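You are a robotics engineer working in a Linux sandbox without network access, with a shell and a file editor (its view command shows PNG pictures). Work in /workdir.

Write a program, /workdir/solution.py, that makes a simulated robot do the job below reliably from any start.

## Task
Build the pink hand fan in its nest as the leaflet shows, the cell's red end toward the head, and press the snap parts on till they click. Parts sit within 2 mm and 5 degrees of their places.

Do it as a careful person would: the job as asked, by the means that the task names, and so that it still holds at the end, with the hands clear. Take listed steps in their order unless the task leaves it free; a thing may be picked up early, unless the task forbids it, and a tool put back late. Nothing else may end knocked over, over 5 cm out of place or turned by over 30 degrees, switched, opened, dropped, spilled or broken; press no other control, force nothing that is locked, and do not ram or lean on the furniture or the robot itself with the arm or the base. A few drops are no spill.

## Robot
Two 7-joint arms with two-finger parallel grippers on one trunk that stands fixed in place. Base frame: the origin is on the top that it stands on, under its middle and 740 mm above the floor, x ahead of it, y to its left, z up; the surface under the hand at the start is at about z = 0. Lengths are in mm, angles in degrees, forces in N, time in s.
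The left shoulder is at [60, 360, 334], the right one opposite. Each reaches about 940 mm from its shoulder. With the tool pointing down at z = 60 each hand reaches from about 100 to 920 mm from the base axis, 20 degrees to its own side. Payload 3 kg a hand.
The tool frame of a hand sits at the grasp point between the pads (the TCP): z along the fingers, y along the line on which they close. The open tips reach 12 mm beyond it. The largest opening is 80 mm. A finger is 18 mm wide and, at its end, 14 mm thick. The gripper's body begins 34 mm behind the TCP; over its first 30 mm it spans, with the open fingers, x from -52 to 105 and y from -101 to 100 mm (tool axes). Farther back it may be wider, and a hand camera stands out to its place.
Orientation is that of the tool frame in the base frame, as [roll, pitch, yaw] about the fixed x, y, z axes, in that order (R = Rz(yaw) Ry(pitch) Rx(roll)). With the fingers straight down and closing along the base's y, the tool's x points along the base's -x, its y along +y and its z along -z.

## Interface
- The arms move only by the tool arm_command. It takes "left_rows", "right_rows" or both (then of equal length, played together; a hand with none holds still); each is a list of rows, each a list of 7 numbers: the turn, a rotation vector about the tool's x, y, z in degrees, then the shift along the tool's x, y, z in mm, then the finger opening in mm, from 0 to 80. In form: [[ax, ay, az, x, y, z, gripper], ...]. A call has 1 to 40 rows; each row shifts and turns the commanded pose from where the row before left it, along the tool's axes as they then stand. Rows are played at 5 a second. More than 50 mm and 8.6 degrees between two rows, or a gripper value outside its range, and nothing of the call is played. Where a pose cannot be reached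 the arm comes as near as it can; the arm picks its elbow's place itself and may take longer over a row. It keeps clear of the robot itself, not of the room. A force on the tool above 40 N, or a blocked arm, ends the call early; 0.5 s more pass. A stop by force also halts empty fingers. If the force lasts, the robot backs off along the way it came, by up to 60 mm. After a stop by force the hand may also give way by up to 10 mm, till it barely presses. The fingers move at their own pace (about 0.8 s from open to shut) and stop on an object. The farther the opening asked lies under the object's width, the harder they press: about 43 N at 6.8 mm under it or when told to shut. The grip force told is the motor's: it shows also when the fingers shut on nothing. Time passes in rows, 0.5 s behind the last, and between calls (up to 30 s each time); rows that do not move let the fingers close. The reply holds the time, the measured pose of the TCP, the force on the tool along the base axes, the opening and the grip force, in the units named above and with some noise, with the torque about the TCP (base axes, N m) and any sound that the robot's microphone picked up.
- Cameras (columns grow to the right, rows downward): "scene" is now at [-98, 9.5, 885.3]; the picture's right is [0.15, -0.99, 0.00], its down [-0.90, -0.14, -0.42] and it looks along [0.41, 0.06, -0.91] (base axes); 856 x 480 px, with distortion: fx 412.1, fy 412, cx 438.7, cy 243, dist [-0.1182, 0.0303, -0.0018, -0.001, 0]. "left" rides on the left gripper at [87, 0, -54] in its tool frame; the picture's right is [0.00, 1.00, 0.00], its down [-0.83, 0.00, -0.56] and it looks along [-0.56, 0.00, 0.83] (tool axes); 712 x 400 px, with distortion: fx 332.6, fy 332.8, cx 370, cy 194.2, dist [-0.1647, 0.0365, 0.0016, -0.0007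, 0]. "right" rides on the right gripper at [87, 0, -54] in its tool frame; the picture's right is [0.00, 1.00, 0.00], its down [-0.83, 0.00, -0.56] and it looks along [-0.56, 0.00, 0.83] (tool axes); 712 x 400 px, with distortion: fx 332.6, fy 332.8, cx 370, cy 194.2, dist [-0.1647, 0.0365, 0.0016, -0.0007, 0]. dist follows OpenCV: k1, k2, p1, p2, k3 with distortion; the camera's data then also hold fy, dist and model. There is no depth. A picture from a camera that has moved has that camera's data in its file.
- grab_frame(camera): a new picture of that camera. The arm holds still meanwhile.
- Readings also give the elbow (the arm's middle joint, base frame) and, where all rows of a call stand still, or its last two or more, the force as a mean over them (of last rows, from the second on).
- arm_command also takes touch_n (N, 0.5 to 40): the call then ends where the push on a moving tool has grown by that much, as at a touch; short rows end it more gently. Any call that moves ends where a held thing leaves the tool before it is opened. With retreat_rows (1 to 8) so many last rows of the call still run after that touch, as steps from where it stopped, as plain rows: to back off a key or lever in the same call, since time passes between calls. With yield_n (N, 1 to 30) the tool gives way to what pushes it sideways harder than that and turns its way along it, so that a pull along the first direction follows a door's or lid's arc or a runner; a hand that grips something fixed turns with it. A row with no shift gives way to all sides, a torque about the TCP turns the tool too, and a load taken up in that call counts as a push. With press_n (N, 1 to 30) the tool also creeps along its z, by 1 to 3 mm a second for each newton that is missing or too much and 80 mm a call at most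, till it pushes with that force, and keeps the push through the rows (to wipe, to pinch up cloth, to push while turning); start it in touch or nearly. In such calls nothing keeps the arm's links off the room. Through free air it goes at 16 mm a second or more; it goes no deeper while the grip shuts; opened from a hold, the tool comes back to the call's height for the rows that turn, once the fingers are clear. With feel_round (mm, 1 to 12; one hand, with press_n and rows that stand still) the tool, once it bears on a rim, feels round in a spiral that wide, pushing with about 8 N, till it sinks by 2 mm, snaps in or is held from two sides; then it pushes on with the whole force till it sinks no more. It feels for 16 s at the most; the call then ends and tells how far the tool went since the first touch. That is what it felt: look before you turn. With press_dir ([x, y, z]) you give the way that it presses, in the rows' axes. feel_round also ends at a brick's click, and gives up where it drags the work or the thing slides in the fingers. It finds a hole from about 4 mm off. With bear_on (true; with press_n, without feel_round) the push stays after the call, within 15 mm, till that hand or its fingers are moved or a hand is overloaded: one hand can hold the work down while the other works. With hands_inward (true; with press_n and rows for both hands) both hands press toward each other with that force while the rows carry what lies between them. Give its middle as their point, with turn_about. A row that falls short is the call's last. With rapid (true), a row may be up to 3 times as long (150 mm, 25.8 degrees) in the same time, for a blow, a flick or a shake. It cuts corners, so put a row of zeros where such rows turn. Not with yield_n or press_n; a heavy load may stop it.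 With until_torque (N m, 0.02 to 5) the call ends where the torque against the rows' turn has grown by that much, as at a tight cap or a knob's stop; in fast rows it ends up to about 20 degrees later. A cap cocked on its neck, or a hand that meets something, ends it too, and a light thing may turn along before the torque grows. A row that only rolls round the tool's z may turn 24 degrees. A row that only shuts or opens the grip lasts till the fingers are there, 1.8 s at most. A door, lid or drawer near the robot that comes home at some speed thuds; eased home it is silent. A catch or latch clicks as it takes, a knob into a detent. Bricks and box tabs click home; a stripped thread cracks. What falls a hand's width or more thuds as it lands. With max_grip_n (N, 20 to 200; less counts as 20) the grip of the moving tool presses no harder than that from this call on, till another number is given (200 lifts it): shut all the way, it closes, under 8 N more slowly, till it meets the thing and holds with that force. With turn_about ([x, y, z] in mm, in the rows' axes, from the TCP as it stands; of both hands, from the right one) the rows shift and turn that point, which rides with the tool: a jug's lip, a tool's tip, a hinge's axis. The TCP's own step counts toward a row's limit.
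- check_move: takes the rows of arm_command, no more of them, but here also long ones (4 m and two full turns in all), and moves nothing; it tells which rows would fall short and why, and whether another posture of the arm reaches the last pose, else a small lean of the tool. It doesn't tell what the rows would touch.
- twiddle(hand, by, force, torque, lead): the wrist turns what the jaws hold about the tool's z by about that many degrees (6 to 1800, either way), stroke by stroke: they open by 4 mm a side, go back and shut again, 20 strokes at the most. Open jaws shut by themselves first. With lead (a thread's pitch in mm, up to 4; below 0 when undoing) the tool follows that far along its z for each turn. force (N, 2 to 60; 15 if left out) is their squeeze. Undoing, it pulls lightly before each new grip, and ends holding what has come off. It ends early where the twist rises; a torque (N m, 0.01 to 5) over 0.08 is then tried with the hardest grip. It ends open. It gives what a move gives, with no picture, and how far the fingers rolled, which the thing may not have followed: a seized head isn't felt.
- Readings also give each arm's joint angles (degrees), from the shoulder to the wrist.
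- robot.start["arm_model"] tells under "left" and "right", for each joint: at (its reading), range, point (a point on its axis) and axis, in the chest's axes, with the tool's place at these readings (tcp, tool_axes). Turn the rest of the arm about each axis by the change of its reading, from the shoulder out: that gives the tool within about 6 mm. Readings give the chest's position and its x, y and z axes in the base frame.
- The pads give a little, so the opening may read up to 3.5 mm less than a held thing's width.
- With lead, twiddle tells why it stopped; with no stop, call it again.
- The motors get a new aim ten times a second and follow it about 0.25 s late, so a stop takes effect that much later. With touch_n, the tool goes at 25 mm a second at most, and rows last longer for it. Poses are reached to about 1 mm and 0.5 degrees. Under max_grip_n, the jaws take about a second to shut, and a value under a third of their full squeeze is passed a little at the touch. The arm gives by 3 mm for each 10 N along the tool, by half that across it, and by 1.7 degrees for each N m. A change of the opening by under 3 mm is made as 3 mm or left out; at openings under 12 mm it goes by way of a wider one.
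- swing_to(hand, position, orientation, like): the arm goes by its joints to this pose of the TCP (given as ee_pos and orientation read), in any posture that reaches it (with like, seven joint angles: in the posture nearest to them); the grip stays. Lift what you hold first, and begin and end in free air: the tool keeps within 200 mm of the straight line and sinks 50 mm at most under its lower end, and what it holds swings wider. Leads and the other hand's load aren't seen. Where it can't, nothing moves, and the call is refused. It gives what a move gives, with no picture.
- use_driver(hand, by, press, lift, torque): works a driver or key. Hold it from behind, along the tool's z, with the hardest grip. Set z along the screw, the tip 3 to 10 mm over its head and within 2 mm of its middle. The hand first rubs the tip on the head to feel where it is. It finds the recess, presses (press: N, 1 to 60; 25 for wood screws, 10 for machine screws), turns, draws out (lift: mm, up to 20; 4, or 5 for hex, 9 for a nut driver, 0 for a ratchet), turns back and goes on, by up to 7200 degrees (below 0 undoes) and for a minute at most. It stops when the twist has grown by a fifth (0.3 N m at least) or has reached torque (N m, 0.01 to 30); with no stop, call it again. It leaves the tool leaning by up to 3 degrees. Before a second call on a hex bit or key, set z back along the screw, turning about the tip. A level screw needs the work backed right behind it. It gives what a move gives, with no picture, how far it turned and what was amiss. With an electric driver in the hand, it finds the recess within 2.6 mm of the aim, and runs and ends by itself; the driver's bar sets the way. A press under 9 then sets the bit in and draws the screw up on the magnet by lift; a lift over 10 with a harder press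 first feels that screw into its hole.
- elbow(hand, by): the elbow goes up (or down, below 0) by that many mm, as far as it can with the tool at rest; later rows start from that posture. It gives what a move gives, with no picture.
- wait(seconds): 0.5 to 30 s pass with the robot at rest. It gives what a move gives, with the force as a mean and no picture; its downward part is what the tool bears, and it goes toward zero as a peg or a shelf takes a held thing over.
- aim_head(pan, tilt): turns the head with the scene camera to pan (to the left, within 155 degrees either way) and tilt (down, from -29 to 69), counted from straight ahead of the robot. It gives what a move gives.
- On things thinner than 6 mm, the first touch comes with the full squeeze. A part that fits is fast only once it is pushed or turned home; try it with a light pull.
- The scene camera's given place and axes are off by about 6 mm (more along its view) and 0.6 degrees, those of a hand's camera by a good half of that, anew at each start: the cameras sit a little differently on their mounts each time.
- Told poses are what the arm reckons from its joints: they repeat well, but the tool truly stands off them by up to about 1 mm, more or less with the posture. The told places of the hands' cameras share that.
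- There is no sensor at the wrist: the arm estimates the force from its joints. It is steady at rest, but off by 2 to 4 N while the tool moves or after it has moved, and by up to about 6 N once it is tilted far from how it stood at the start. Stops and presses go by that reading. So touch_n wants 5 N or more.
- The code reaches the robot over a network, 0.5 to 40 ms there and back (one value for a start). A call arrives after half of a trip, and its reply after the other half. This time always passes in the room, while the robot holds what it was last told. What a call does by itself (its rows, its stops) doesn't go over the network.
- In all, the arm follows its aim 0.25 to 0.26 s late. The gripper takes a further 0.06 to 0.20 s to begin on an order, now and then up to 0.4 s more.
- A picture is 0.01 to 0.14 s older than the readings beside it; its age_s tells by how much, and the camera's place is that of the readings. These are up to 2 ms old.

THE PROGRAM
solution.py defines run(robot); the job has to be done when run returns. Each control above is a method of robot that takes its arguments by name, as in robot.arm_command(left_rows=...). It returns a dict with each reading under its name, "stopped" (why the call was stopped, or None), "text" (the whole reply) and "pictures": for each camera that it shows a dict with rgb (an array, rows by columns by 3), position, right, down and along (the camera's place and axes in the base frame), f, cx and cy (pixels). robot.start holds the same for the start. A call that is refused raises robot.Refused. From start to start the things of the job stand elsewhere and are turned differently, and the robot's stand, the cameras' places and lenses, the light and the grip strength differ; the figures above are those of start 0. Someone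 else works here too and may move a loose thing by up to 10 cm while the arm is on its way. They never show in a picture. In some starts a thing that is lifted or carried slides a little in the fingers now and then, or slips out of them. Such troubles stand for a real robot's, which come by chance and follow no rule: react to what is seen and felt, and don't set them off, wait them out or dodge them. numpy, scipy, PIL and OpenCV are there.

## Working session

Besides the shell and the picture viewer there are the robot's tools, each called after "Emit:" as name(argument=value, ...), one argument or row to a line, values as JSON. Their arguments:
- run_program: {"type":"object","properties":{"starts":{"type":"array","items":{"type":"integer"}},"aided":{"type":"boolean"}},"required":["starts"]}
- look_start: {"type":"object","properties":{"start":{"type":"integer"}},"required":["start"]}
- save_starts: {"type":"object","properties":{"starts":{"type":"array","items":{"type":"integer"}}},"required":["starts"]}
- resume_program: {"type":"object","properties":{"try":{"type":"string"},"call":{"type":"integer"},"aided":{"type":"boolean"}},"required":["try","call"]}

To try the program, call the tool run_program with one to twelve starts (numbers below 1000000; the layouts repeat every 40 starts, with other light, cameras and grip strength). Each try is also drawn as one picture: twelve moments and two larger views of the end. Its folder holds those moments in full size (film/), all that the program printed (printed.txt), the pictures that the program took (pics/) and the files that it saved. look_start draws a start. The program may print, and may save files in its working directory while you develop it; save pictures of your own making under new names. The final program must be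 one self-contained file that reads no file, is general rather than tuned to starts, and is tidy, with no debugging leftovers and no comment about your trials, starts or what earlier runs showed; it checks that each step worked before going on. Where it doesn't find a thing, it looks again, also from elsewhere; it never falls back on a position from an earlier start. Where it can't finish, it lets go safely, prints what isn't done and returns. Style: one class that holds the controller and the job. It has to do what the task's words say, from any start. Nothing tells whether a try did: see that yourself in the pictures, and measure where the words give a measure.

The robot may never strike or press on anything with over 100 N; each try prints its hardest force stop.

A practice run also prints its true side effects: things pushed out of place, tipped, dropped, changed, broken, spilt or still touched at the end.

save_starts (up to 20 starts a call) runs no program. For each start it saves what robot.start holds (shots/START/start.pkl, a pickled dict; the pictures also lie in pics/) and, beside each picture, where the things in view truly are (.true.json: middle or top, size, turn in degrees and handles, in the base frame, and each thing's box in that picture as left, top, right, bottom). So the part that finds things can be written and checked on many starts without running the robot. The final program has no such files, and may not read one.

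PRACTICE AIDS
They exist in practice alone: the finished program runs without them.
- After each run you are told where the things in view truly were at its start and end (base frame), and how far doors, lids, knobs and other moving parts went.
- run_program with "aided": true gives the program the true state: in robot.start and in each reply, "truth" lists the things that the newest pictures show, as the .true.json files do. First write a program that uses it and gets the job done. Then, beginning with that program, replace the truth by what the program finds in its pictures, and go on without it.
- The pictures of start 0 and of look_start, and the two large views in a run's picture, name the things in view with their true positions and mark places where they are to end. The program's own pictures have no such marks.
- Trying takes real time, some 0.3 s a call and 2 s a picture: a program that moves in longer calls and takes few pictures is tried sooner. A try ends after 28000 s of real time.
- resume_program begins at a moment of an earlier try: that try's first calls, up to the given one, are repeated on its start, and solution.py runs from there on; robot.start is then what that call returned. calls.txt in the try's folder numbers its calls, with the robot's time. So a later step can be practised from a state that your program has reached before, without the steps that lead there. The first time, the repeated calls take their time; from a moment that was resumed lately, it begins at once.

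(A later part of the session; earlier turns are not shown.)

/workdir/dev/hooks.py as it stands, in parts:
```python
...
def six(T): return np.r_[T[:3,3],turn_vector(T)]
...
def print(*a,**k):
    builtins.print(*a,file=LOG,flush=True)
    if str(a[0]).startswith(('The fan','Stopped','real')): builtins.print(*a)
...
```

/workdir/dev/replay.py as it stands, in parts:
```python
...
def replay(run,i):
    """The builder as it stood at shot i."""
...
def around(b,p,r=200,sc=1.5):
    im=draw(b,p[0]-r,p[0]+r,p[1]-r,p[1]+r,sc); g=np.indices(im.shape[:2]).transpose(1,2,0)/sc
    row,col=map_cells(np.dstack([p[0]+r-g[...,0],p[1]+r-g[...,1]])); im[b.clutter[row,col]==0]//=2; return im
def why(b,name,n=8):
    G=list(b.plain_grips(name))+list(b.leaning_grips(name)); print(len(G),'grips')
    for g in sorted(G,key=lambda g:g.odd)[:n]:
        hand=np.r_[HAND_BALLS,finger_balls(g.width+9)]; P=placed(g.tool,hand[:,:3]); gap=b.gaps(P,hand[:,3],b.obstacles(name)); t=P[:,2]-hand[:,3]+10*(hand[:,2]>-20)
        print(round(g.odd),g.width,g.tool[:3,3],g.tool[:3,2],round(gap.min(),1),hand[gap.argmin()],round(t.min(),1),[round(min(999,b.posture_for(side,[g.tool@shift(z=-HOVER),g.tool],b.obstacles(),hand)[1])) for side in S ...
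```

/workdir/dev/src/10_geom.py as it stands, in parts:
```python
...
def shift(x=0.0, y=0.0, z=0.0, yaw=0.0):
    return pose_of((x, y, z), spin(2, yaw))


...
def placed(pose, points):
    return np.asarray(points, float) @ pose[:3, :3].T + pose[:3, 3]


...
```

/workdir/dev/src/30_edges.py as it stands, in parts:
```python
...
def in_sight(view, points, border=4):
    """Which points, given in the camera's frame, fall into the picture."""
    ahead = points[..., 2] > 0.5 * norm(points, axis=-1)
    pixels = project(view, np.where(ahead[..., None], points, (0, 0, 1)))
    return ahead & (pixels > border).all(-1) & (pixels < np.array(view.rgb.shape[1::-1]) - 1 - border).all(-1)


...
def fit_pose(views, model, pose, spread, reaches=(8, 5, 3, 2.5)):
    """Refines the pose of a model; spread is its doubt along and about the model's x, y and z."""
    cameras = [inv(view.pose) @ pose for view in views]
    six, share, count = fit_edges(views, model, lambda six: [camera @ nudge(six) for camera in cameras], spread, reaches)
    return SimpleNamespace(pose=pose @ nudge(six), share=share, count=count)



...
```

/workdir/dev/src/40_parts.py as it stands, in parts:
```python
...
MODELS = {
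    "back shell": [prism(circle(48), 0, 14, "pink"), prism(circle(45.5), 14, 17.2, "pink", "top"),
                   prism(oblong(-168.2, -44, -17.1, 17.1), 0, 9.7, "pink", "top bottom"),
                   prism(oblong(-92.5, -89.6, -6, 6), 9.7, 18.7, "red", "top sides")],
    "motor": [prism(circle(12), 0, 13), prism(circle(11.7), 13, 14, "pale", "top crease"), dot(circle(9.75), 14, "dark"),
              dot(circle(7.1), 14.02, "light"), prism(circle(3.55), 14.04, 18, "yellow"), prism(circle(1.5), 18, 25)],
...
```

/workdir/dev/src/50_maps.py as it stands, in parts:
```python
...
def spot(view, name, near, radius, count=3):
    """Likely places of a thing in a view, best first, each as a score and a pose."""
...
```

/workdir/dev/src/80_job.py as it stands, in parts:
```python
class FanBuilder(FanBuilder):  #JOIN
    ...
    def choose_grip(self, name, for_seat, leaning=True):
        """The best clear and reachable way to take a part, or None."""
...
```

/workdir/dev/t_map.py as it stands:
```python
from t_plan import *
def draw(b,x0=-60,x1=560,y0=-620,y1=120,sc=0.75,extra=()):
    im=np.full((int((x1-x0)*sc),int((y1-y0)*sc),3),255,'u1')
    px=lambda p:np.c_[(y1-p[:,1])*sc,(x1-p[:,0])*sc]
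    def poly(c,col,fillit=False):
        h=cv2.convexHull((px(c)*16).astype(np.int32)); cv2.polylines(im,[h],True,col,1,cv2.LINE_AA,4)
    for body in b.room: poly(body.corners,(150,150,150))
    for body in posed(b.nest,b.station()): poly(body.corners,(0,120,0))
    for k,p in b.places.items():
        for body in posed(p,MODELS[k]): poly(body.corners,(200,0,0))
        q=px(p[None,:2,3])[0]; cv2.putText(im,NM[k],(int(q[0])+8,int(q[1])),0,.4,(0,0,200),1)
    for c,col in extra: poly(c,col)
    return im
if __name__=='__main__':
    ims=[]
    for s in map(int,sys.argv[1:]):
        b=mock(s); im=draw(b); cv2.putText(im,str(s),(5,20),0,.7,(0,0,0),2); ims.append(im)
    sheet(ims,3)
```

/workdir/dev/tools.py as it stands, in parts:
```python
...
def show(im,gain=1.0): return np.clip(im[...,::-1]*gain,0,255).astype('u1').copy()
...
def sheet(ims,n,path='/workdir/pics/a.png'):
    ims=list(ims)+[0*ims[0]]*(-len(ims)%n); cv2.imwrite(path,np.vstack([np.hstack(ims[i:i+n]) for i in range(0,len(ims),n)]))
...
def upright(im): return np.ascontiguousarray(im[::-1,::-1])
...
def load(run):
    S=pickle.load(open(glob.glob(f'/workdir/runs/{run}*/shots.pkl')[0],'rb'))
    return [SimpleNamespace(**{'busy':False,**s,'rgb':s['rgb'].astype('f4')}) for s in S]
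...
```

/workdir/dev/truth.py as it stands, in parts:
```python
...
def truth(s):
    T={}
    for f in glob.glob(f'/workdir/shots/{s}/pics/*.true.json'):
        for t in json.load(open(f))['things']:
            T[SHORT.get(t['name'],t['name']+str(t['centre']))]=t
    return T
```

View /workdir/pics/a.png

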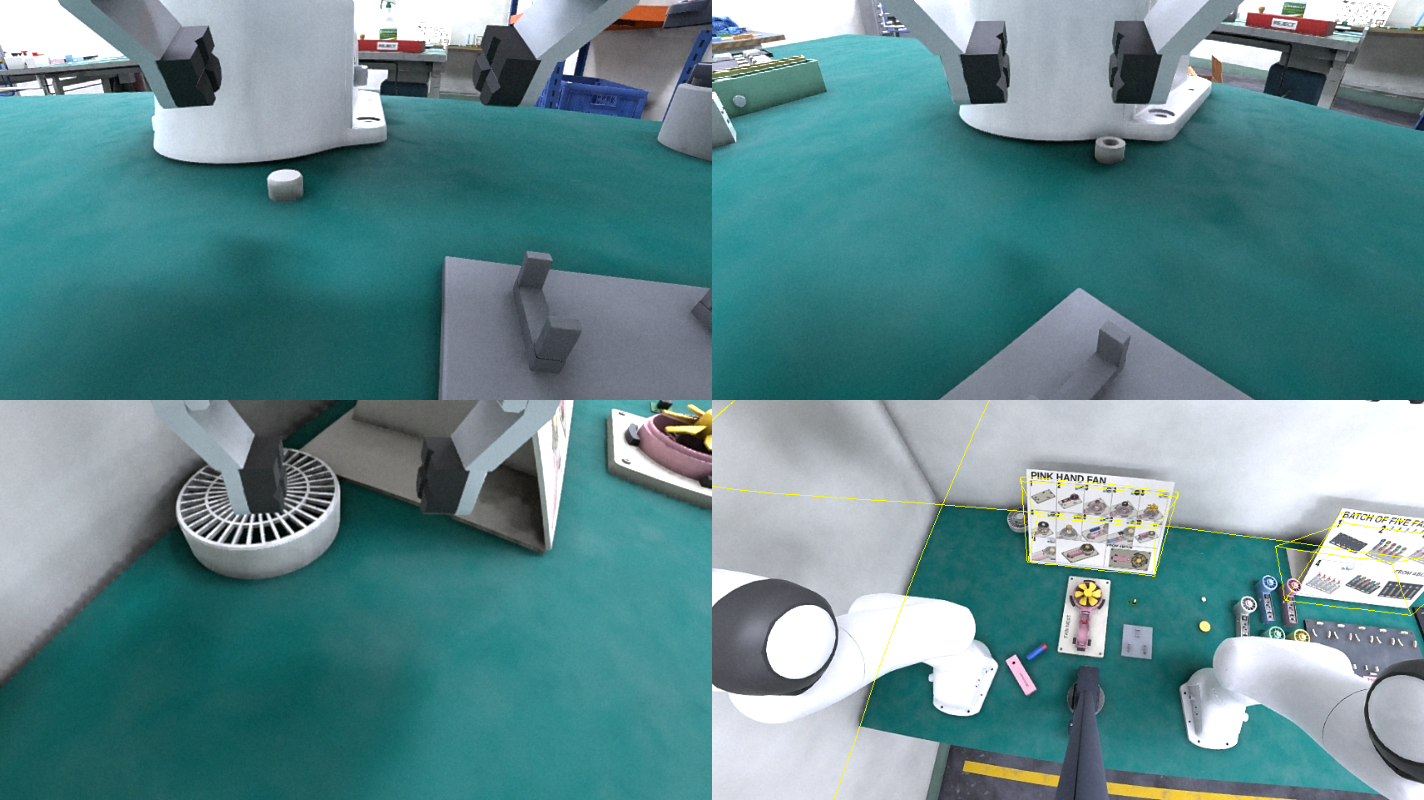

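```bash
cd /workdir
cat dev/src/40_parts.py dev/src/50_maps.py
```

```text
# ---------------------------------------------------------------- the nest and the parts

PLATE = 10.0        # top of the nest's plate
NEST = [prism(oblong(-188, 68, -68, 68), 0, PLATE, "pale", "top"),
        prism(oblong(-177, -168.6, -12, 12), PLATE, 17, "dark", "top bottom"),
        *(prism(oblong(-158, -140, y, y + 9.3), PLATE, 17, "dark", "top bottom") for y in (17.7, -27)),
        *(prism(sector(48.7, 57, a - 20, a + 20), PLATE, 17, "dark", "top bottom") for a in (0, 115, -115)),
        *(prism(circle(4, x, y), PLATE, 11, "dark", "top bottom") for x in (-178, 58) for y in (58, -58))]
BLADE = np.array([(11.5, -5.9), (25.4, -11.6), (36.9, -11.5), (40.5, -4.6), (40.3, 8.7), (36.2, 13.4), (11.7, 3.5)])


def dot(outline, height, tint):
    """A flat mark or a hole in a top face."""
    return prism(outline, height, height + 0.02, tint, "top bottom")


# Each model has its origin at its underside and, where it has a direction, +x toward the fan's head.
MODELS = {
    "back shell": [prism(circle(48), 0, 14, "pink"), prism(circle(45.5), 14, 17.2, "pink", "top"),
                   prism(oblong(-168.2, -44, -17.1, 17.1), 0, 9.7, "pink", "top bottom"),
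                   prism(oblong(-92.5, -89.6, -6, 6), 9.7, 18.7, "red", "top sides")],
    "motor": [prism(circle(12), 0, 13), prism(circle(11.7), 13, 14, "pale", "top crease"), dot(circle(9.75), 14, "dark"),
              dot(circle(7.1), 14.02, "light"), prism(circle(3.55), 14.04, 18, "yellow"), prism(circle(1.5), 18, 25)],
    "clamp ring": [prism(circle(16.7), 0, 10, "black", "top crease"), dot(circle(7.75), 10, "dark")],
    "rotor": [prism(circle(12.5), 0, 14, "yellow", "top crease"),
              *(prism(BLADE, -0.5, 0.5, "yellow", "top bottom", shift(z=4.1, yaw=a) @ turn(0, 16.5))
                for a in range(38, 360, 60))],
    "front guard": [prism(circle(48.1), 0.3, 23.1, "light", "top bottom sides crease"),
                    prism(circle(13.85), 24, 32, "pale", "top crease")],
    "badge": [prism(circle(17.2), 0, 10.2, "yellow", "top crease")],
    "cell": posed(shift(z=9) @ turn(1, 90), [prism(circle(9), -32.3, 22.3, "blue"), prism(circle(9), 22.3, 31.4, "red"),
                                             prism(circle(9), 31.4, 32.5, "blue", "face")]),
    "switch board": [prism(oblong(-20, 12, -12, 12), 0, 1.6, "green", "top bottom"),
                     prism(oblong(-6, 6, -6, 6), 1.6, 9.3, "black"), prism(circle(3), 9.3, 18.8, "light", "top sides"),
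                     prism(oblong(-18, -12.4, -3, 3), 1.6, 2.6, "black", "top bottom"),
                     *(dot(circle(2, -15, y)[::2], 1.6, "dark") for y in (7.5, -7.5))],
    "handle shell": [prism(oblong(-59.3, 59.3, -17.1, 17.1), 0, 17.4, "pink"), dot(circle(4.5, 40.5), 17.4, "dark")],
    "push button": [prism(circle(7.5), 0.4, 8, "light", "bottom sides"), prism(circle(7.15), 8, 9, "light", "top")],
}


def patch(colours, outline, bottom, top):
    return colours, np.array([[*corner, z] for z in (bottom, top) for corner in outline])


# What each thing looks like: patches of colour, painted in turn. A patch without a colour may have any.
LOOKS = {
    "nest": [patch("white grey black pink gold brass", oblong(-188, 68, -68, 68), 0, PLATE)],
    "cell rest": [patch("grey white", oblong(-50, 50, -45, 45), 0, 5)],
    "back shell": [patch("pink red", oblong(-168, -44, -17, 17), 0, 11), patch("pink", circle(48), 0, 18),
                   patch("pink grey black", circle(41), 17, 18)],
    "motor": [patch("", circle(12), 0, 14), patch("grey black brass white", circle(11.5), 13, 14),
              patch("grey black brass", circle(10), 13, 14), patch("", circle(7), 14, 15),
              patch("brass gold yellow", circle(4), 14, 17)],
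    "clamp ring": [patch("black", circle(17), 0, 10), patch("mat black", circle(9), 9, 10)],
    "rotor": [("yellow gold brass", body.corners) for body in MODELS["rotor"]],
    "front guard": [patch("white grey", circle(48), 0, 23), patch("white grey black", circle(44), 22, 23),
                    patch("white", circle(14), 24, 32)],
    "badge": [patch("", circle(18), 0, 10), patch("gold brass", circle(17.5), 9, 10)],
    "cell": [("blue", MODELS["cell"][0].corners), ("red pink", MODELS["cell"][1].corners),
             *(("", placed(shift(x, 0, 9) @ turn(1, 90), level(circle(9), 0))) for x in (-32.3, 32.5))],
    "switch board": [patch("green", oblong(-20, 12, -12, 12), 0, 1.6), patch("black green grey", oblong(-6, 6, -6, 6), 2, 9),
                     patch("white grey", circle(2.5), 10, 19)],
    "handle shell": [patch("pink", oblong(-59.5, 59.5, -17, 17), 0, 17)],
    "push button": [patch("white grey black", circle(7.5), 0, 9), patch("white grey", circle(6), 8, 9)],
}
# After what turn a thing looks the same again, and in what steps it is sought.
TURNS = {"nest": (360, 10), "cell rest": (180, 10), "back shell": (360, 8), "rotor": (60, 10), "cell": (360, 15),
         "switch board": (360, 20), "handle shell": (180, 10)}


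def tent(margin):
    """The leaflet, with its origin under the middle of its lower edge."""
    return np.array([[x, y, z] for y in (-210 - margin, 210 + margin)
                     for x, z in ((-margin, 0), (193, 0), (92 - margin, 266 + margin), (104, 266 + margin))], float)


LOOKS["leaflet"] = [("", tent(0)), (" ".join(("white", "grey", "black", "pink", "gold", "brass", "yellow")),
                                    np.array([[x, y, z] for y in (-210, 210) for x, z in ((0, 0), (14, 40))], float))]
# The rest's saddles and ribs are entered for both ways in which its plate may lie.
CELL_REST = [prism(oblong(-50, 50, -45, 45), 0, 5, "pale", "top"),
             *(prism(oblong(x - 13, x + 13, y - half, y + half), 5, 18) for x in (25, -25)
               for y, half in ((23.5, 3.5), (0, 7), (-23.5, 3.5)))]


FOOT = np.r_[circle(72)[::6], [(4, 96), (4, -96), (-150, 72), (-150, -72)]]
ARM_BASE = [solid(np.r_[level(FOOT, 0), level(FOOT, 8), level(circle(58)[::5], 142), level(oblong(-140, 0, -55, 55), 100)]),
            solid(np.r_[level(circle(58)[::5], 142), level(oblong(-55, 55, -130, 130), 290),
                        level(oblong(-55, 55, -130, 130), 395)])]
ROBOT_BODY = [prism(circle(54), 0, 47), prism(oblong(-45, 45, -36, 36), 47, 87), prism(oblong(-130, 76, -28, 28), 87, 110),
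              prism(circle(21), 0, 860, pose=shift(z=60) @ turn(1, -6.5)),
              *(body for side in SIDES for body in posed(shift(*SHOULDER[side][:2]), ARM_BASE))]
# The controller lets no hand but its fingers come inside these.
COLUMNS = [prism(circle(103, *SHOULDER[side][:2])[::4], 0, 400) for side in SIDES]

ANY, ACROSS, LENGTHWISE = range(0, 360, 20), (0, 180), (90, 270)


def hold(width, tips, top, x=0, yaws=ACROSS):
    """A way to hold a part: the width between the pads, how low the fingertips go, how high the part is there,
    the place along the part and the yaws of the hand."""
    return SimpleNamespace(width=width, tips=tips, top=top, x=x, yaws=yaws)


def part(seat, least, main, *spare, turns=(0,), snaps=0, thumb=(0, 0), rides=False, shy=0):
    """How a part is handled.

    seat: x and z of its place in the back shell. turns: the yaws at which it may go there.
    least: the lowest colour score worth a closer look. rides: whether it is apt to lie on other things.
    main: the hold that serves to fit it. spare: holds that only get it out of a tight spot.
    snaps: how far it stands proud of its seat before it clicks in, if it does.
    thumb: height of its top and the opening of the fingers that press on it.
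    shy: how far from the fan's head it keeps while it comes down past it.
    """
    return SimpleNamespace(seat=shift(seat[0], 0, seat[1]), least=least, main=main, spare=spare or [main], turns=turns,
                           round=len(turns) > 1, snaps=snaps, thumb=thumb, rides=rides, shy=shy)


# In the order of the leaflet.
PARTS = {
    "back shell": part((0, 0), 0.4, hold(34.3, 1.5, 9.7, -66), *(hold(34.3, 1, 9.7, x) for x in (-66, -90, -115))),
    "motor": part((0, 3), 0.5, hold(24, 6.8, 14, yaws=ANY), *(hold(24, tips, 14, yaws=ANY) for tips in (1, 5)), turns=ANY),
    "clamp ring": part((0, 9), 0.52, hold(34, 1.5, 10, yaws=ANY), hold(34, 0.5, 10, yaws=ANY),
                       turns=ANY, snaps=1.5, thumb=(10, 14)),
    "rotor": part((0, 20), 0.55, hold(25, 8.3, 14, yaws=ANY), turns=range(0, 360, 60), snaps=1.5, thumb=(14, 0)),
    "front guard": part((0, 14), 0.53, hold(28, 24.8, 32, yaws=ANY), turns=ANY, snaps=1.5, thumb=(32, 0)),
    "badge": part((0, 38), 0.68, hold(36, 2, 10, yaws=ANY), hold(36, 0.5, 10, yaws=ANY),
                  turns=ANY, snaps=1.5, thumb=(10, 0)),
    "cell": part((-126.6, 4.6), 0.42, hold(18, 6.5, 13),
                 *(hold(18, tips, 13, x) for tips in (1.5, 6.5) for x in (0, 12, -12, 23, -23)),
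                 *(hold(65, tips, 18, yaws=LENGTHWISE) for tips in (3, 11.5)), snaps=5.2, thumb=(18, 0), rides=True),
    "switch board": part((-68, 14), 0.3, hold(12, 3, 9.3), hold(12, 2.5, 9.3, yaws=range(0, 360, 90)),
                         hold(6, 10.5, 18.8, yaws=ANY), rides=True),
    "handle shell": part((-108.5, 10.2), 0.55, hold(34, 4, 17.4),
                         *(hold(34, tips, 17.4, x) for tips in (2, 11.5) for x in (0, 25, -25, 45, -45)),
                         snaps=1.5, thumb=(17, 0), shy=2.5),
    "push button": part((-68, 28), 0.62, hold(15, 2, 9, yaws=ANY), hold(15, 0.3, 9, yaws=ANY),
                        turns=ACROSS, snaps=1.5, thumb=(9, 0)),
}
MODELS["cell rest"] = CELL_REST
HOVER = 50.0        # how far above a grip or a seat the hand stops to look


def main_grip(name, yaw):
    """The tool's pose, in a part's frame, for the hold that serves to fit it."""
    main = PARTS[name].main
    return shift(main.x, 0, main.tips, yaw) @ DOWN @ shift(z=-TIP)

# ---------------------------------------------------------------- maps of the table

CELL = 2.0                              # side of a map cell
MAP_CORNER = np.array([-160.0, -800.0])
MAP_SHAPE = (500, 940)                  # cells along x and along y
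CLUTTER = 70.0                          # how tall anything is taken to be that is neither bare mat nor a known thing
# Colours under light in which the nest's plate is 200, 200, 200.
PALETTE = {"mat": [(30, 92, 94), (18, 55, 56)], "green": [(36, 85, 48)], "pink": [(205, 155, 183), (140, 96, 118)],
           "yellow": [(220, 190, 60)], "gold": [(225, 188, 110)], "brass": [(135, 120, 90)], "white": [(205, 208, 218)],
           "grey": [(118, 124, 136)], "black": [(52, 60, 65), (24, 27, 29)], "blue": [(55, 95, 190)], "red": [(200, 55, 55)]}


def map_cells(points):
    cells = np.clip(((points[..., :2] - MAP_CORNER) / CELL).round().astype(int), 0, np.array(MAP_SHAPE) - 1)
    return cells[..., 0], cells[..., 1]


def map_points(height):
    cells = np.indices(MAP_SHAPE).transpose(1, 2, 0)
    return np.dstack([MAP_CORNER + CELL * cells, np.full(MAP_SHAPE, height)])


def footprints():
    """The map cells at the arms' bases."""
    return np.min([norm((map_points(0) - SHOULDER[side])[..., :2], axis=-1) for side in SIDES], 0) < 115


def fill(canvas, corners, value):
    """Paints the convex hull of some corners, given as columns and rows."""
    hull = cv2.convexHull((np.asarray(corners) * 16).round().astype(np.int32))
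    cv2.fillConvexPoly(canvas, hull, value, cv2.LINE_8, 4)


def top_view(view, points):
    """The colours that a view shows at some points, and which of them it sees."""
    free = np.ones(view.rgb.shape[:2], np.uint8)
    for body in view.covers:
        fill(free, project(view, body.corners), 0)
    points = placed(inv(view.pose), points)
    seen = in_sight(view, points, 1)
    pixels = project(view, np.where(seen[..., None], points, (0, 0, 1))).astype(np.float32)
    return cv2.remap(view.rgb, pixels, None, cv2.INTER_LINEAR), seen & (cv2.remap(free, pixels, None, 0) > 0)


def is_mat(colours):
    red, green, blue = np.moveaxis(colours, -1, 0)
    return (red < 0.68 * green) & (blue > 0.66 * green) & (blue < 1.2 * green)


def colour_shares(colours):
    """For each colour of the palette, how well each pixel goes with it."""
    def features(rgb):
        red, green, blue = np.moveaxis(np.log(np.asarray(rgb, np.float32) + 10), -1, 0)
        return np.stack([red - green, blue - green, 0.35 * green], -1)

    pixels = features(colours)
    likes = [sum(np.exp(-((pixels - shade) ** 2).sum(-1) / 0.03) for shade in features(shades)) + 1e-12
             for shades in PALETTE.values()]
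    return dict(zip(PALETTE, likes / np.sum(likes, 0)))


def stencils(look, pose, camera, half):
    """Masks, by colour, of a thing as a camera sees it against the table, and a mask of its surroundings."""
    labels, names = np.zeros((4 * half + 2, 4 * half + 2), np.uint8), [None]
    for colours, corners in look:
        points = placed(pose, corners)
        points = camera + (points - camera) * ((camera[2] - pose[2, 3]) / (camera[2] - points[:, 2:]))
        names += [colours] * (colours not in names)
        fill(labels, (points - pose[:3, 3])[:, 1::-1] * 2 / CELL + 2 * half + 0.5, names.index(colours))
    away = cv2.distanceTransform((labels == 0).astype(np.uint8), cv2.DIST_L2, 3) * CELL / 2
    masks = [(name, labels == i) for i, name in enumerate(names) if name] + [(None, (away > 3) & (away < 10))]
    return [(name, cv2.resize(mask.astype(np.float32), None, fx=0.5, fy=0.5, interpolation=cv2.INTER_AREA))
            for name, mask in masks if mask.any()]


def match(view, look, near, radius, yaws, count=1):
    """The best scores and poses for a thing's colours within a square round a point."""
    reach = max(norm(corners[:, :2], axis=1).max() + 1.5 * corners[:, 2].max() for _, corners in look)
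    half, span = int((1.15 * reach + 12) / CELL), int(radius / CELL)
    offsets = CELL * (np.indices((2 * (span + half) + 1,) * 2).transpose(1, 2, 0) - span - half)
    colours, seen = top_view(view, near + np.dstack([offsets, 0 * offsets[..., 0]]))
    shares = colour_shares(colours)
    maps = {name: sum(shares[colour] for colour in name.split()) for name, _ in look if name}
    main = next(iter(maps))
    other = (0.4 if {"grey", "black"} & set(main.split()) else 0.85) * (1 - maps[main])
    maps[None] = np.maximum(shares["mat"] + 0.7 * shares["green"], other)
    maps = {name: np.where(seen, values, 0.25).astype(np.float32) for name, values in maps.items()}
    scores = []
    for yaw in yaws:
        masks = stencils(look, shift(*near, yaw), view.pose[:3, 3], half)
        agree = [cv2.matchTemplate(maps[name], mask / mask.sum(), cv2.TM_CCORR) for name, mask in masks]
        weights = [mask.sum() ** 0.3 for _, mask in masks[:-1]]
        scores.append(np.exp(np.average(np.log(np.maximum(agree[:-1], 0.02)), 0, weights)) * agree[-1])
    best, found = np.max(scores, 0), []
    for _ in range(count):
        row, column = np.unravel_index(best.argmax(), best.shape)
        yaw = yaws[np.argmax([score[row, column] for score in scores])]
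        found.append((best[row, column], shift(*near + CELL * np.array([row - span, column - span, 0]), yaw)))
        cv2.circle(best, (int(column), int(row)), int(max(20, 0.6 * reach) / CELL), 0, -1)
    return found


def spot(view, name, near, radius, count=3):
    """Likely places of a thing in a view, best first, each as a score and a pose."""
    period, step = TURNS.get(name, (1, 1))
    found = []
    for _, pose in match(view, LOOKS[name], np.asarray(near, float), radius, np.arange(0, period, step), count):
        yaws = yaw_of(pose) + (step * np.arange(-2, 3) / 3 if period > 1 else np.zeros(1))
        found += match(view, LOOKS[name], pose[:3, 3], 16, yaws)
    return sorted(found, key=lambda item: -item[0])


def silhouette(view, bodies, margin):
    """The map cells that some bodies hide from a view, with a margin round them."""
    hidden, camera = np.zeros(MAP_SHAPE, np.uint8), view.pose[:3, 3]
    for body in bodies:
        shadow = camera + (body.corners - camera) * (camera[2] / np.maximum(camera[2] - body.corners[:, 2:], 20))
        fill(hidden, (np.r_[shadow, body.corners][:, :2] - MAP_CORNER)[:, ::-1] / CELL, 1)
    return cv2.dilate(hidden, cv2.getStructuringElement(cv2.MORPH_ELLIPSE, (2 * int(margin / CELL) + 1,) * 2)) > 0
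```

```bash
cd /workdir; cat dev/src/60_class.py; cat dev/replay.py
```

```text
# ---------------------------------------------------------------- the controller and the job

class FanBuilder:
    """Drives the two arms and builds the fan."""

    def __init__(self, robot):
        self.robot = robot
        self.state = dict(robot.start)
        self.opening = {side: 80.0 for side in SIDES}
        self.aim = {}               # where a hand is commanded to be, as far as that is known
        self.trail = {side: [] for side in SIDES}   # postures that each arm has swung from
        self.bumps = 0
        self.mount = {side: inv(self.tool(side)) @ told_pose(robot.start["pictures"][side]) for side in SIDES}
        self.mount["scene"] = np.eye(4)
        self.gains = {camera: np.ones(3) for camera in self.mount}
        self.nest = None            # pose of the nest
        self.nest_for = {}          # pose of the nest as each arm with a calibrated camera reckons it
        self.fan = shift(z=PLATE)   # pose of the back shell in the nest
        self.room = ROBOT_BODY      # bodies that stay where they are
        self.leaflet = None
        self.flat = footprints()    # map cells on which nothing unknown stands
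        self.clutter = None         # distance from each map cell to anything that is not known to be flat
        self.places = {}            # pose of each part that lies loose
        self.misled = []            # names and places that did not stand a closer look
        self.built = []             # names of the parts that sit in the fan
        self.barred = []            # sides and tool poses of grips that did not work
        self.clicked = False
        self.held = None            # side, name and pose in the tool of the part in a hand

    # ------------------------------------------------------------ readings and short moves

    def call(self, control, **arguments):
        reply = getattr(self.robot, control)(**arguments)
        self.state.update(reply)
        if control not in ("wait", "grab_frame"):
            self.aim = {}
        self.clicked |= any(word in str(reply.get("heard")) for word in ("snap", "click"))
        return reply

    def tool(self, side):
        rotation = Rotation.from_euler("xyz", self.state[side + "_orientation"], degrees=True)
        return pose_of(self.state[side + "_ee_pos"], rotation.as_matrix())

    def joints(self, side):
        return np.array(self.state[side + "_joint angles"], float)

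    def force(self, side):
        return np.array(self.state[side + "_force"], float)

    def rows_to(self, side, goal, step):
        """Rows that lead straight to a goal, step mm at a time."""
        way = inv(self.aim.get(side, self.tool(side))) @ goal
        rotation = turn_vector(way)
        count = int(np.clip(np.ceil(max(norm(way[:3, 3]) / step, norm(rotation) / 6)), 1, 38))
        return [[*(rotation / count).tolist(), *(way[:3, 3] @ nudge(np.r_[0, 0, 0, rotation * i / count])[:3, :3]
                                                 / count).tolist(), self.opening[side]] for i in range(count)]

    def glide(self, side, goal, step=20.0, **options):
        """Moves a hand in a straight line and tells whether it got there."""
        for _ in range(3):
            reply = self.call("arm_command", **{side + "_rows": self.rows_to(side, goal, step)}, **options)
            if options or "left the tool" not in str(reply["stopped"]):
                break
        miss = inv(goal) @ self.tool(side)
        if not reply["stopped"] and norm(miss[:3, 3]) < 2:
            self.aim[side] = goal @ nudge(0.35 * np.r_[miss[:3, 3], turn_vector(miss)])
        return not reply["stopped"] and norm(miss[:3, 3]) < 4

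    def can_glide(self, side, goal):
        return "fall short" not in self.robot.check_move(**{side + "_rows": self.rows_to(side, goal, 20.0)})["text"]

    def set_fingers(self, side, opening):
        self.opening[side] = float(opening)
        return self.call("arm_command", **{side + "_rows": [[0, 0, 0, 0, 0, 0, self.opening[side]]]})

    # ------------------------------------------------------------ long moves

    def tool_balls(self, side):
        """The hand, its fingers and what it holds, as balls in the tool frame."""
        if not self.held or self.held.side != side:
            return np.r_[HAND_BALLS, finger_balls(self.opening[side])]
        corners = np.concatenate([body.corners[::3] for body in posed(self.held.pose, MODELS[self.held.name])])
        fingers = finger_balls(self.state[side + "_grip_width"])
        return np.r_[HAND_BALLS, fingers, np.c_[corners, np.ones(len(corners))]]

    def obstacles(self, without=None):
        return self.room + self.known_bodies(without)

    def known_bodies(self, without=None):
        """The nest, the fan as far as it is built, and the loose things."""
        bodies = posed(self.nest, self.station()) if self.nest is not None else []
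        return bodies + [body for name, pose in self.places.items() if name != without
                         for body in posed(pose, MODELS[name])]

    def station(self):
        """The nest and what is built in it, in the nest's frame."""
        return NEST + [body for name in self.built for body in posed(self.fan @ PARTS[name].seat, MODELS[name])]

    def gaps(self, centres, radii, bodies):
        """The gap from each ball to the bodies and to what stands, unknown, on the table."""
        gap = clearance(centres, radii, bodies)
        if self.clutter is not None:
            row, column = map_cells(centres)
            gap = np.minimum(gap, np.hypot(self.clutter[row, column], np.maximum(centres[..., 2] - CLUTTER, 0)) - radii)
        return gap

    def posture_for(self, side, poses, bodies, in_tool):
        """The easiest clear posture for the first pose from which rows reach the others, and its cost."""
        found = postures(side, poses[0], 3)
        cost = strain(found) + 0.15 * np.abs(found - self.joints(side)).sum(1)
        for pose in poses[1:]:
            others = postures(side, pose, 3)
            if not len(found) or not len(others):
                return None, np.inf
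            apart = cdist(found, others, w=(0.2, 1, 0.2, 1, 1, 1, 1))
            cost += np.where(apart.min(1) < 35, 0.5 * strain(others[apart.argmin(1)]), np.inf)
        order = np.argsort(cost)[:40]
        centres, radii = arm_balls(side, found[order], in_tool)
        clear = (self.gaps(centres, radii, bodies) > 8) & (clearance(centres, radii, COLUMNS) > 3)
        clear = (clear & ((centres[..., 2] - radii > 50) | (radii < 60))).all(1)
        order = order[clear & np.isfinite(cost[order])]
        return (found[order[0]], cost[order[0]]) if len(order) else (None, np.inf)

    def swing_is_clear(self, side, start, goal, bodies, in_tool):
        """Whether the joints can go evenly from one posture to another without the arm meeting anything."""
        share = np.linspace(0, 1, 5 + int(np.abs(goal - start).max() / 2.5))[:, None]
        path = start + share * (goal - start)
        tcp, axes = link_frames(side, path)[7]
        if norm(tcp - tcp[0] - share * (tcp[-1] - tcp[0]), axis=1).max() > 170:
            return False
        if tcp[:, 2].min() < min(tcp[0, 2], tcp[-1, 2]) - 35 or (self.held and axes[:, 2, 2].max() > -0.6):
            return False
        centres, radii = arm_balls(side, path, in_tool)
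        gap = np.minimum(self.gaps(centres, radii, bodies), centres[..., 2] - radii)
        near_ends = np.minimum(*(gap[end] + 0.1 * norm(tcp - tcp[end], axis=1)[:, None] for end in (0, -1))) - 3
        return (gap > np.maximum(np.minimum(near_ends, 6), np.minimum(near_ends.min(1)[:, None], 18))).all()

    def route(self, side, goal, refused):
        """The quickest row of clear swings to a posture, or None."""
        start, bodies, in_tool = self.joints(side), self.obstacles() + COLUMNS, self.tool_balls(side)
        stations = way_stations(side, start, goal)
        stations = stations[self.gaps(*arm_balls(side, stations, in_tool), bodies).min(1) > 18]
        nodes = np.array([start, goal, *stations, *self.trail[side][-12:]])
        cost = 40 + cdist(nodes, nodes)
        if self.held:
            cost += 0.5 * link_frames(side, nodes)[7][0][:, 2]
        for first, second in refused:
            cost[np.ix_(norm(nodes - first, axis=1) < 8, norm(nodes - second, axis=1) < 8)] = np.inf
        checked = set()
        for _ in range(800):
            before = dijkstra(cost, indices=0, return_predecessors=True)[1]
            if before[1] < 0:
                break
            path = [1]
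            while path[0]:
                path.insert(0, before[path[0]])
            for leg in zip(path, path[1:]):
                if leg not in checked and not self.swing_is_clear(side, *nodes[list(leg)], bodies, in_tool):
                    cost[leg] = np.inf
                    break
                checked.add(leg)
            else:
                return nodes[path[1:]]
        return None

    def swing(self, side, goal):
        """Swings an arm to a posture, in shorter legs where the controller finds no way for a long one.

        Returns the last reply, or None where even a short leg is refused.
        """
        pose = tool_at(side, goal)
        angles = Rotation.from_matrix(pose[:3, :3]).as_euler("xyz", degrees=True)
        try:
            return self.call("swing_to", hand=side, position=pose[:3, 3].tolist(), orientation=angles.tolist(),
                             like=goal.tolist())
        except self.robot.Refused:
            start = self.joints(side)
        if norm(np.r_[goal[0] + goal[2] - start[0] - start[2], (goal - start)[[1, 3, 4, 5, 6]]]) < 20:
            return None
        reply = self.swing(side, (start + goal) / 2)
        moved = norm(self.joints(side) - start) > 3
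        return reply if reply is None or reply["stopped"] else self.swing(side, goal) if moved else None

    def travel(self, side, goal):
        """Takes an arm to a posture and tells whether it got there."""
        refused = []
        for _ in range(5):
            hopeless = sum(np.array_equal(station, goal) for _, station in refused) > 1
            path = None if hopeless else self.route(side, goal, refused)
            if path is None:
                return False
            for station in path:
                self.trail[side].append(self.joints(side))
                reply = self.swing(side, station)
                if reply is None:
                    refused.append((self.joints(side), station))
                    break
                if reply["stopped"]:
                    if "left the tool" not in reply["stopped"]:
                        return self.back_off(side)
                    if self.held:
                        self.note_loose()
                        return False
                    break
            else:
                return True
        return False

    def back_off(self, side):
        """Takes an arm that has met something back the way it came, and gives up the job if that happens again."""
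        self.bumps += 1
        self.swing(side, self.trail[side][-1])
        if self.bumps == 2:
            raise RuntimeError("the arms keep meeting something that the cameras did not show")
        return False

    def park(self, side):
        """Folds an arm up, out of the other's way and out of the scene camera's view."""
        return np.abs(self.joints(side) - PARKED).max() < 12 or self.travel(side, PARKED)

    def take_turn(self, side):
        """Parks the other arm."""
        if not self.park(SIDES[1 - SIDES.index(side)]):
            raise RuntimeError("an arm finds no way to its parking place")
        return True

    # ------------------------------------------------------------ pictures

    def snap(self, camera):
        """Takes a picture and returns it as a view."""
        if camera in SIDES:
            self.call("wait", seconds=0.5)
        return self.view_of(camera, self.call("grab_frame", camera=camera)["pictures"][camera])

    def view_of(self, camera, picture):
        """A picture in even colours, with its camera's pose and lens and with the bodies that cover part of it."""
        rgb = (picture["rgb"] * self.gains[camera]).astype(np.float32)
        mat = rgb[::4, ::4][is_mat(rgb[::4, ::4])]
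        if len(mat) > 500:
            rgb *= np.float32(PALETTE["mat"][0][1] / np.median(mat[:, 1]))
        carrier = self.tool(camera) if camera in SIDES else told_pose(picture)
        view = SimpleNamespace(camera=camera, pose=carrier @ self.mount[camera], rgb=rgb,
                               focal=np.array([picture["f"], picture["fy"]]), dist=picture["dist"],
                               centre=np.array([picture["cx"], picture["cy"]]), covers=[])
        if camera in SIDES:
            view.covers = posed(inv(self.mount[camera]), finger_bodies(self.state[camera + "_grip_width"]))
        return view

from t_map import *
def replay(run,i):
    """The builder as it stood at shot i."""
    S=load(run); s=int(run.split('start')[1])%40; d=pickle.load(open(f'/workdir/shots/{s}/start.pkl','rb')); b=FanBuilder(SimpleNamespace(start=d))
    i%=len(S); v=S[i]
    for side in SIDES: b.state[side+'_joint angles']=PARKED; b.nest_for[side]=v.nest
    if hasattr(v,'flat'):
        b.room=v.room; b.leaflet=v.leaflet; b.nest_for=v.nest_for; b.flat=np.unpackbits(v.flat)[:np.prod(MAP_SHAPE)].reshape(MAP_SHAPE)>0; b.nest=v.nest; b.places=dict(v.places); b.built=list(v.built); b.fan=v.fan
        unknown=cv2.morphologyEx((~b.flat).astype(np.uint8),cv2.MORPH_OPEN,np.ones((5,5))); b.clutter=CELL*cv2.distanceTransform(1-unknown,cv2.DIST_L2,5)
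        return b,S
    for k,u in enumerate(S[:i+1]):
        if u.tag=='nest' or u.held: continue
        w=S[min(k+1,i)]; b.nest=w.nest; b.places=dict(w.places); b.built=list(w.built); b.fan=w.fan
        if u.camera=='scene': b.find_room(u); b.flat=footprints()
        b.carve(u)
    b.places=dict(v.places); b.built=list(v.built); b.fan=v.fan
    return b,S
def around(b,p,r=200,sc=1.5):
    im=draw(b,p[0]-r,p[0]+r,p[1]-r,p[1]+r,sc); g=np.indices(im.shape[:2]).transpose(1,2,0)/sc
    row,col=map_cells(np.dstack([p[0]+r-g[...,0],p[1]+r-g[...,1]])); im[b.clutter[row,col]==0]//=2; return im
def why(b,name,n=8):
    G=list(b.plain_grips(name))+list(b.leaning_grips(name)); print(len(G),'grips')
    for g in sorted(G,key=lambda g:g.odd)[:n]:
        hand=np.r_[HAND_BALLS,finger_balls(g.width+9)]; P=placed(g.tool,hand[:,:3]); gap=b.gaps(P,hand[:,3],b.obstacles(name)); t=P[:,2]-hand[:,3]+10*(hand[:,2]>-20)
        print(round(g.odd),g.width,g.tool[:3,3],g.tool[:3,2],round(gap.min(),1),hand[gap.argmin()],round(t.min(),1),[round(min(999,b.posture_for(side,[g.tool@shift(z=-HOVER),g.tool],b.obstacles(),hand)[1])) for side in SIDES])
```

```bash
cd /workdir; for d in runs/0{13,15,18,22,24,25,26,27}_*; do awk -v d=$(basename $d) '/^=====|^--- move/{p=$0} /STOP.*left the tool/{print d, "|", p, "|", substr($0,1,40); n=3; next} n>0 && /insert|aside|take/{print "      ", substr($0,1,110); n=0}' $d/log.txt; done 2>/dev/null | head -90
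```

```text
013_start20 | ===== motor 82 118.1 |   STOP 198 arm_command stopped in row 3 
        aside motor None
013_start24 | ===== cell 273 352.0 |   STOP 286 swing_to stopped (right hand)
        grip cell ('right', 575, 'aside', 34, 92, 10, [72, 18, 0, 142, -31, 19, 9]) 0.3
015_start20 | --- move aside push button {} |   STOP 178 swing_to stopped (left hand):
        insert False ([132.0, -159.0, 13.0], [0.0, 25.0], -110.0, 0)
015_start7 | --- move aside cell {} |   STOP 57 swing_to stopped (right hand):
        aside cell False [ 437.32 -158.96   85.89]
018_start25 | ===== motor 105 174.0 |   STOP 141 arm_command stopped in row 4 
        take False 143 0.0 26.9
018_start32 | ===== back shell 89 138.3 |   STOP 129 arm_command stopped in row 2 
        take False 130 0.0 25.3
018_start35 | ===== handle shell 325 440.3 |   STOP 341 swing_to stopped (right hand)
        insert False ([187.0, 115.0, 14.0], [0.0, 28.0], -127.0, 5)
018_start37 | ===== back shell 58 113.7 |   STOP 97 arm_command stopped in row 4 (
        take False 99 0.0 25.2
022_start44 | ===== handle shell 368 501.0 |   STOP 385 arm_command stopped in row 4 
        take False 387 0.0 26.4
022_start51 | --- move aside cell {} |   STOP 53 swing_to stopped (right hand):
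        aside cell False [ 377.59  -69.58 -116.44]
022_start51 | ===== cell 270 352.1 |   STOP 282 arm_command stopped in row 4 
        take False 284 0.0 29.3
022_start53 | --- move aside cell {} |   STOP 57 swing_to stopped (right hand):
        aside cell False [355.05 -41.99  71.32]
024_start69 | ===== back shell 99 168.2 |   STOP 113 swing_to stopped (right hand)
        insert False ([312.0, 89.0, 24.0], [0.0, 48.0], -81.0, 16)
027_start125 | ===== rotor 161 257.1 |   STOP 175 swing_to stopped (right hand)
        insert False ([457.0, 168.0, 7.0], [0.0, 14.0], 13.0, 0)
027_start125 | ===== rotor 161 257.1 |   STOP 190 swing_to stopped (right hand)
       --- move aside cell {}
027_start141 | ===== handle shell 463 699.0 |   STOP 493 swing_to stopped (left hand):
        insert False ([385.0, 683.0, 9.0], [0.0, 17.0], -164.0, 0)
```

```bash
cd /workdir/dev; cat src/30_edges.py | sed -n 1,193p | grep -n "^def \|\"\"\"" | head -60; cat > x1.py <<'E'
from replay import *
S=load('027_start125')
I=[i for i,v in enumerate(S) if 'rotor' in v.tag]
ims=[]
for i in I[3:]:
    v=S[i]; print(i,v.tag,v.time,v.camera,six(v.pose)[:3],v.truth['rotor']['centre'],v.held and 'held', 'rotor' in v.places and six(v.places['rotor']))
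    ims.append(upright(show(v.rgb,1.1)))
v=S[I[-1]]
for h in (0,10,20,30,40):
    print(h,[(round(s,2),six(p)[[0,1,5]]) for s,p in spot(v,'rotor',(413,331,h),130,2)])
sheet(ims[-2:],2)
E
python x1.py
```

```text
10:def prism(outline, bottom, top, tint=None, shown="top bottom sides", pose=np.eye(4)):
11:    """A convex body with points on its edges, each with the edge's direction and its two face normals.
15:    """
37:def hull_planes(corners):
41:def solid(corners):
42:    """A convex body without edges to look for."""
46:def posed(pose, model):
47:    """The bodies of a model, moved by a pose."""
57:def entry(planes, rays):
58:    """Where rays from the origin enter a convex body, in their own lengths; infinite where they miss it."""
65:def finger_bodies(opening):
66:    """The fingers, a little enlarged, in the tool frame."""
72:def told_pose(picture):
77:def project(view, points):
78:    """Pixels of points that are given in the camera's frame."""
87:def in_sight(view, points, border=4):
88:    """Which points, given in the camera's frame, fall into the picture."""
94:def visible_edges(view, model):
95:    """Points, directions, outward normals and tints of the edges that a model in the camera's frame shows."""
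117:def find_edges(view, model, pose, reach):
118:    """Looks across each edge of a model, up to reach pixels either way, for the step that the picture shows."""
141:def fit_edges(views, model, poses_for, spread, reaches):
142:    """Fits the numbers, each expected within its spread of 0, from which poses_for gives the model in each camera.
145:    """
165:def fit_pose(views, model, pose, spread, reaches=(8, 5, 3, 2.5)):
166:    """Refines the pose of a model; spread is its doubt along and about the model's x, y and z."""
173:def edge_field(view):
174:    """For each pixel the direction of its edge as a doubled angle, so that it reads the same on any background."""
181:def follow(before, after, model, moves):
182:    """How well each of some moves takes the edges of a model, given in the camera's frame, from one view to another."""
28 gripped rotor 287.3 right [370.97 164.35  75.32] [457.0, 168.0, 7.0] held False
29 hover rotor 305.1 left [303.09 330.23 162.35] [413.0, 330.0, 38.0] None [413.56 330.76   0.     0.     0.    59.73]
0 [(np.float32(0.49), array([455.  , 319.  ,  26.67])), (np.float32(0.46), array([437.  , 313.  ,  26.67]))]
10 [(np.float32(0.58), array([431.  , 329.  ,  -3.33])), (np.float32(0.44), array([451.  , 343.  ,  43.33]))]
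20 [(np.float32(0.77), array([423.  , 329.  ,  -3.33])), (np.float32(0.38), array([435.  , 345.  ,  43.33]))]
30 [(np.float32(0.82), array([415., 331.,   0.])), (np.float32(0.37), array([403.  , 347.  ,   6.67]))]
40 [(np.float32(0.74), array([405., 331.,   0.])), (np.float32(0.37), array([395.  , 347.  ,   6.67]))]
```

View /workdir/pics/a.png

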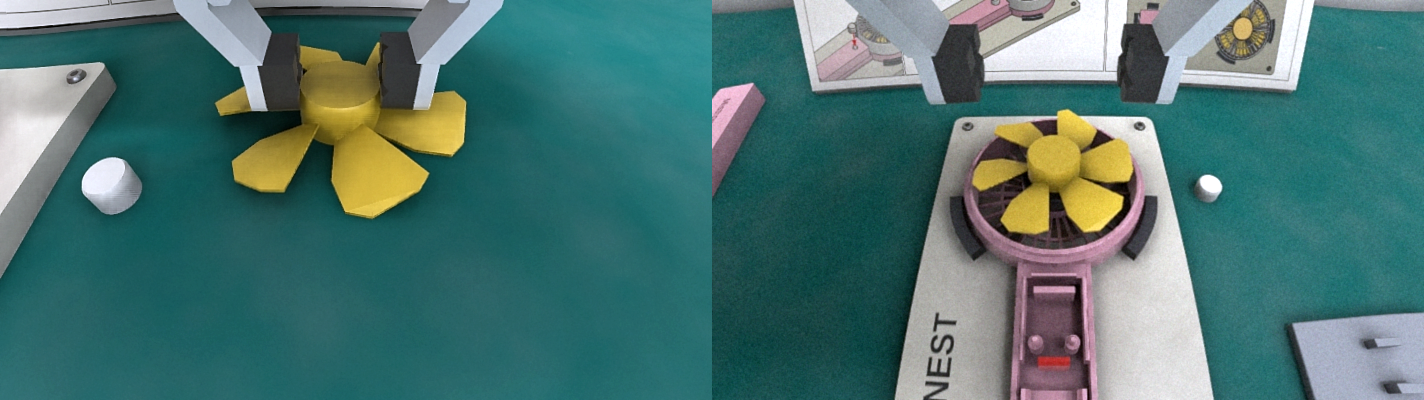

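```bash
cd /workdir/dev; cat > x1.py <<'E'
from replay import *
S=load('027_start124')
P=np.array([588,303,0.])
i0=[i for i,v in enumerate(S) if v.tag=='hover front guard'][0]
for i in range(i0,i0+16):
    v=S[i]
    if in_sight(v,placed(inv(v.pose),P)):
        print(i,v.tag,v.camera,six(v.pose)[:3],[(round(float(s),2),six(p)[[0,1]]) for s,p in spot(v,'front guard',P,20,1)])
        f=fit_pose([v],MODELS['front guard'],shift(*P),[5,5,.02,.01,.01,.01]); print('   ',round(f.share,2),f.count,six(f.pose)[:2])
b,S=replay('027_start124',i0+2)
b.places['front guard']=shift(*P)
print([ (c.corners.min(0),c.corners.max(0)) for c in b.room[-4:]])
print(b.choose_grip('front guard',True))
why(b,'front guard')
cv2.imwrite('/workdir/pics/a.png',around(b,(480,300),250))
E
python x1.py; sed -n '/^def clearance/,/^def way/p' src/20_arm.py; grep -n "HAND_BALLS =" -A8 src/20_arm.py
```

```text
27 hover front guard left [466.31 419.44 141.17] [(0.31, array([590., 301.]))]
    0.77 157 [588.72 302.36]
28 scene scene [-97.36   9.81 873.07] [(0.34, array([588., 303.]))]
    0.56 185 [587.4  302.08]
29 scene left [252.16  64.07 247.98] [(0.32, array([574., 307.]))]
    0.47 115 [588.91 301.26]
30 scene right [ 199.02 -119.71  253.85] [(0.14, array([552., 301.]))]
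    0.25 81 [591.92 302.53]
37 scene left [494.34 544.49 248.69] [(0.45, array([588., 301.]))]
    0.78 251 [588.75 302.03]
38 scene scene [-95.36   9.3  875.37] [(0.33, array([588., 303.]))]
    0.57 187 [587.96 301.98]
40 scene scene [-93.64   8.71 876.65] [(0.33, array([588., 303.]))]
    0.58 190 [587.6  301.84]
42 scene left [377.94 346.38 248.77] [(0.37, array([590., 301.]))]
    0.81 205 [589.3  301.49]
[(array([  633.59, -1971.22,    -0.68]), array([2313.86, 2029.7 , 1500.41])), (array([-1686.8 ,   625.41,    -0.68]), array([2313.86, 2030.51, 1500.11])), (array([ 419.91, -185.64,   -0.02]), array([618.06, 244.43, 270.98])), (array([  387.59, -1105.62,     0.11]), array([ 605.76, -635.51,  291.23]))]
None
1260 grips
0 28 [588. 303.  37.] [ 0.  0. -1.] -25.5 [  0. -74. -72.  31.] 34.8 [999, 999]
0 28 [588. 303.  37.] [ 0.  0. -1.] -9.9 [  0. -74. -72.  31.] 34.8 [999, 999]
0 28 [588. 303.  37.] [ 0.  0. -1.] -32.2 [  0. -74. -72.  31.] 34.8 [999, 999]
0 28 [588. 303.  37.] [ 0.  0. -1.] -48.8 [ -9. -92. -45.  11.] 34.8 [999, 999]
0 28 [588. 303.  37.] [ 0.  0. -1.] -57.5 [  0. -74. -72.  31.] 34.8 [999, 999]
0 28 [588. 303.  37.] [-0.  0. -1.] -57.5 [  0. -74. -72.  31.] 34.8 [999, 999]
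0 28 [588. 303.  37.] [-0.  0. -1.] -48.8 [  9. -92. -45.  11.] 34.8 [999, 999]
0 28 [588. 303.  37.] [-0.  0. -1.] -45.3 [107. -12. -68.   2.] 34.8 [999, 999]
def clearance(centres, radii, bodies):
    """The gap from each ball to the nearest of some convex bodies, up to 40 mm."""
    gap = np.full(centres.shape[:-1], 40.0)
    reach = np.broadcast_to(radii, gap.shape)
    for body in bodies:
        near = centres[..., 2] - reach < body.corners[:, 2].max() + 40
        distance = (centres[near] @ body.planes[:, :3].T + body.planes[:, 3]).max(1)
        gap[near] = np.minimum(gap[near], distance - reach[near])
    return gap


def way_stations(side, start, goal):
78:HAND_BALLS = np.r_[balls((-9, 9), np.linspace(-92, 92, 11), (-45,), 11), balls((0,), np.linspace(-74, 74, 7), (-72,), 31),
79-                   balls((0,), (-84, 84), (-112,), 20), balls((-50.5,), (-16.5, 16.5), (-46.5, -79.5), 2),
80-                   balls((-35,), (0,), (-63,), 17), balls((93.5,), (-12, 12), (-50.5,), 2), balls((107,), (-12, 12), (-68,), 2),
81-                   balls((89,), (0,), (-68,), 17), balls((58,), (0,), (-80,), 14),
82-                   balls((0,), (0,), (-125, -165, -205, -245), 52)]
83-
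84-
85-def arm_balls(side, joints, in_tool):
86-    """The arm from the elbow on, and the given balls of the tool frame, for an array of postures."""
```

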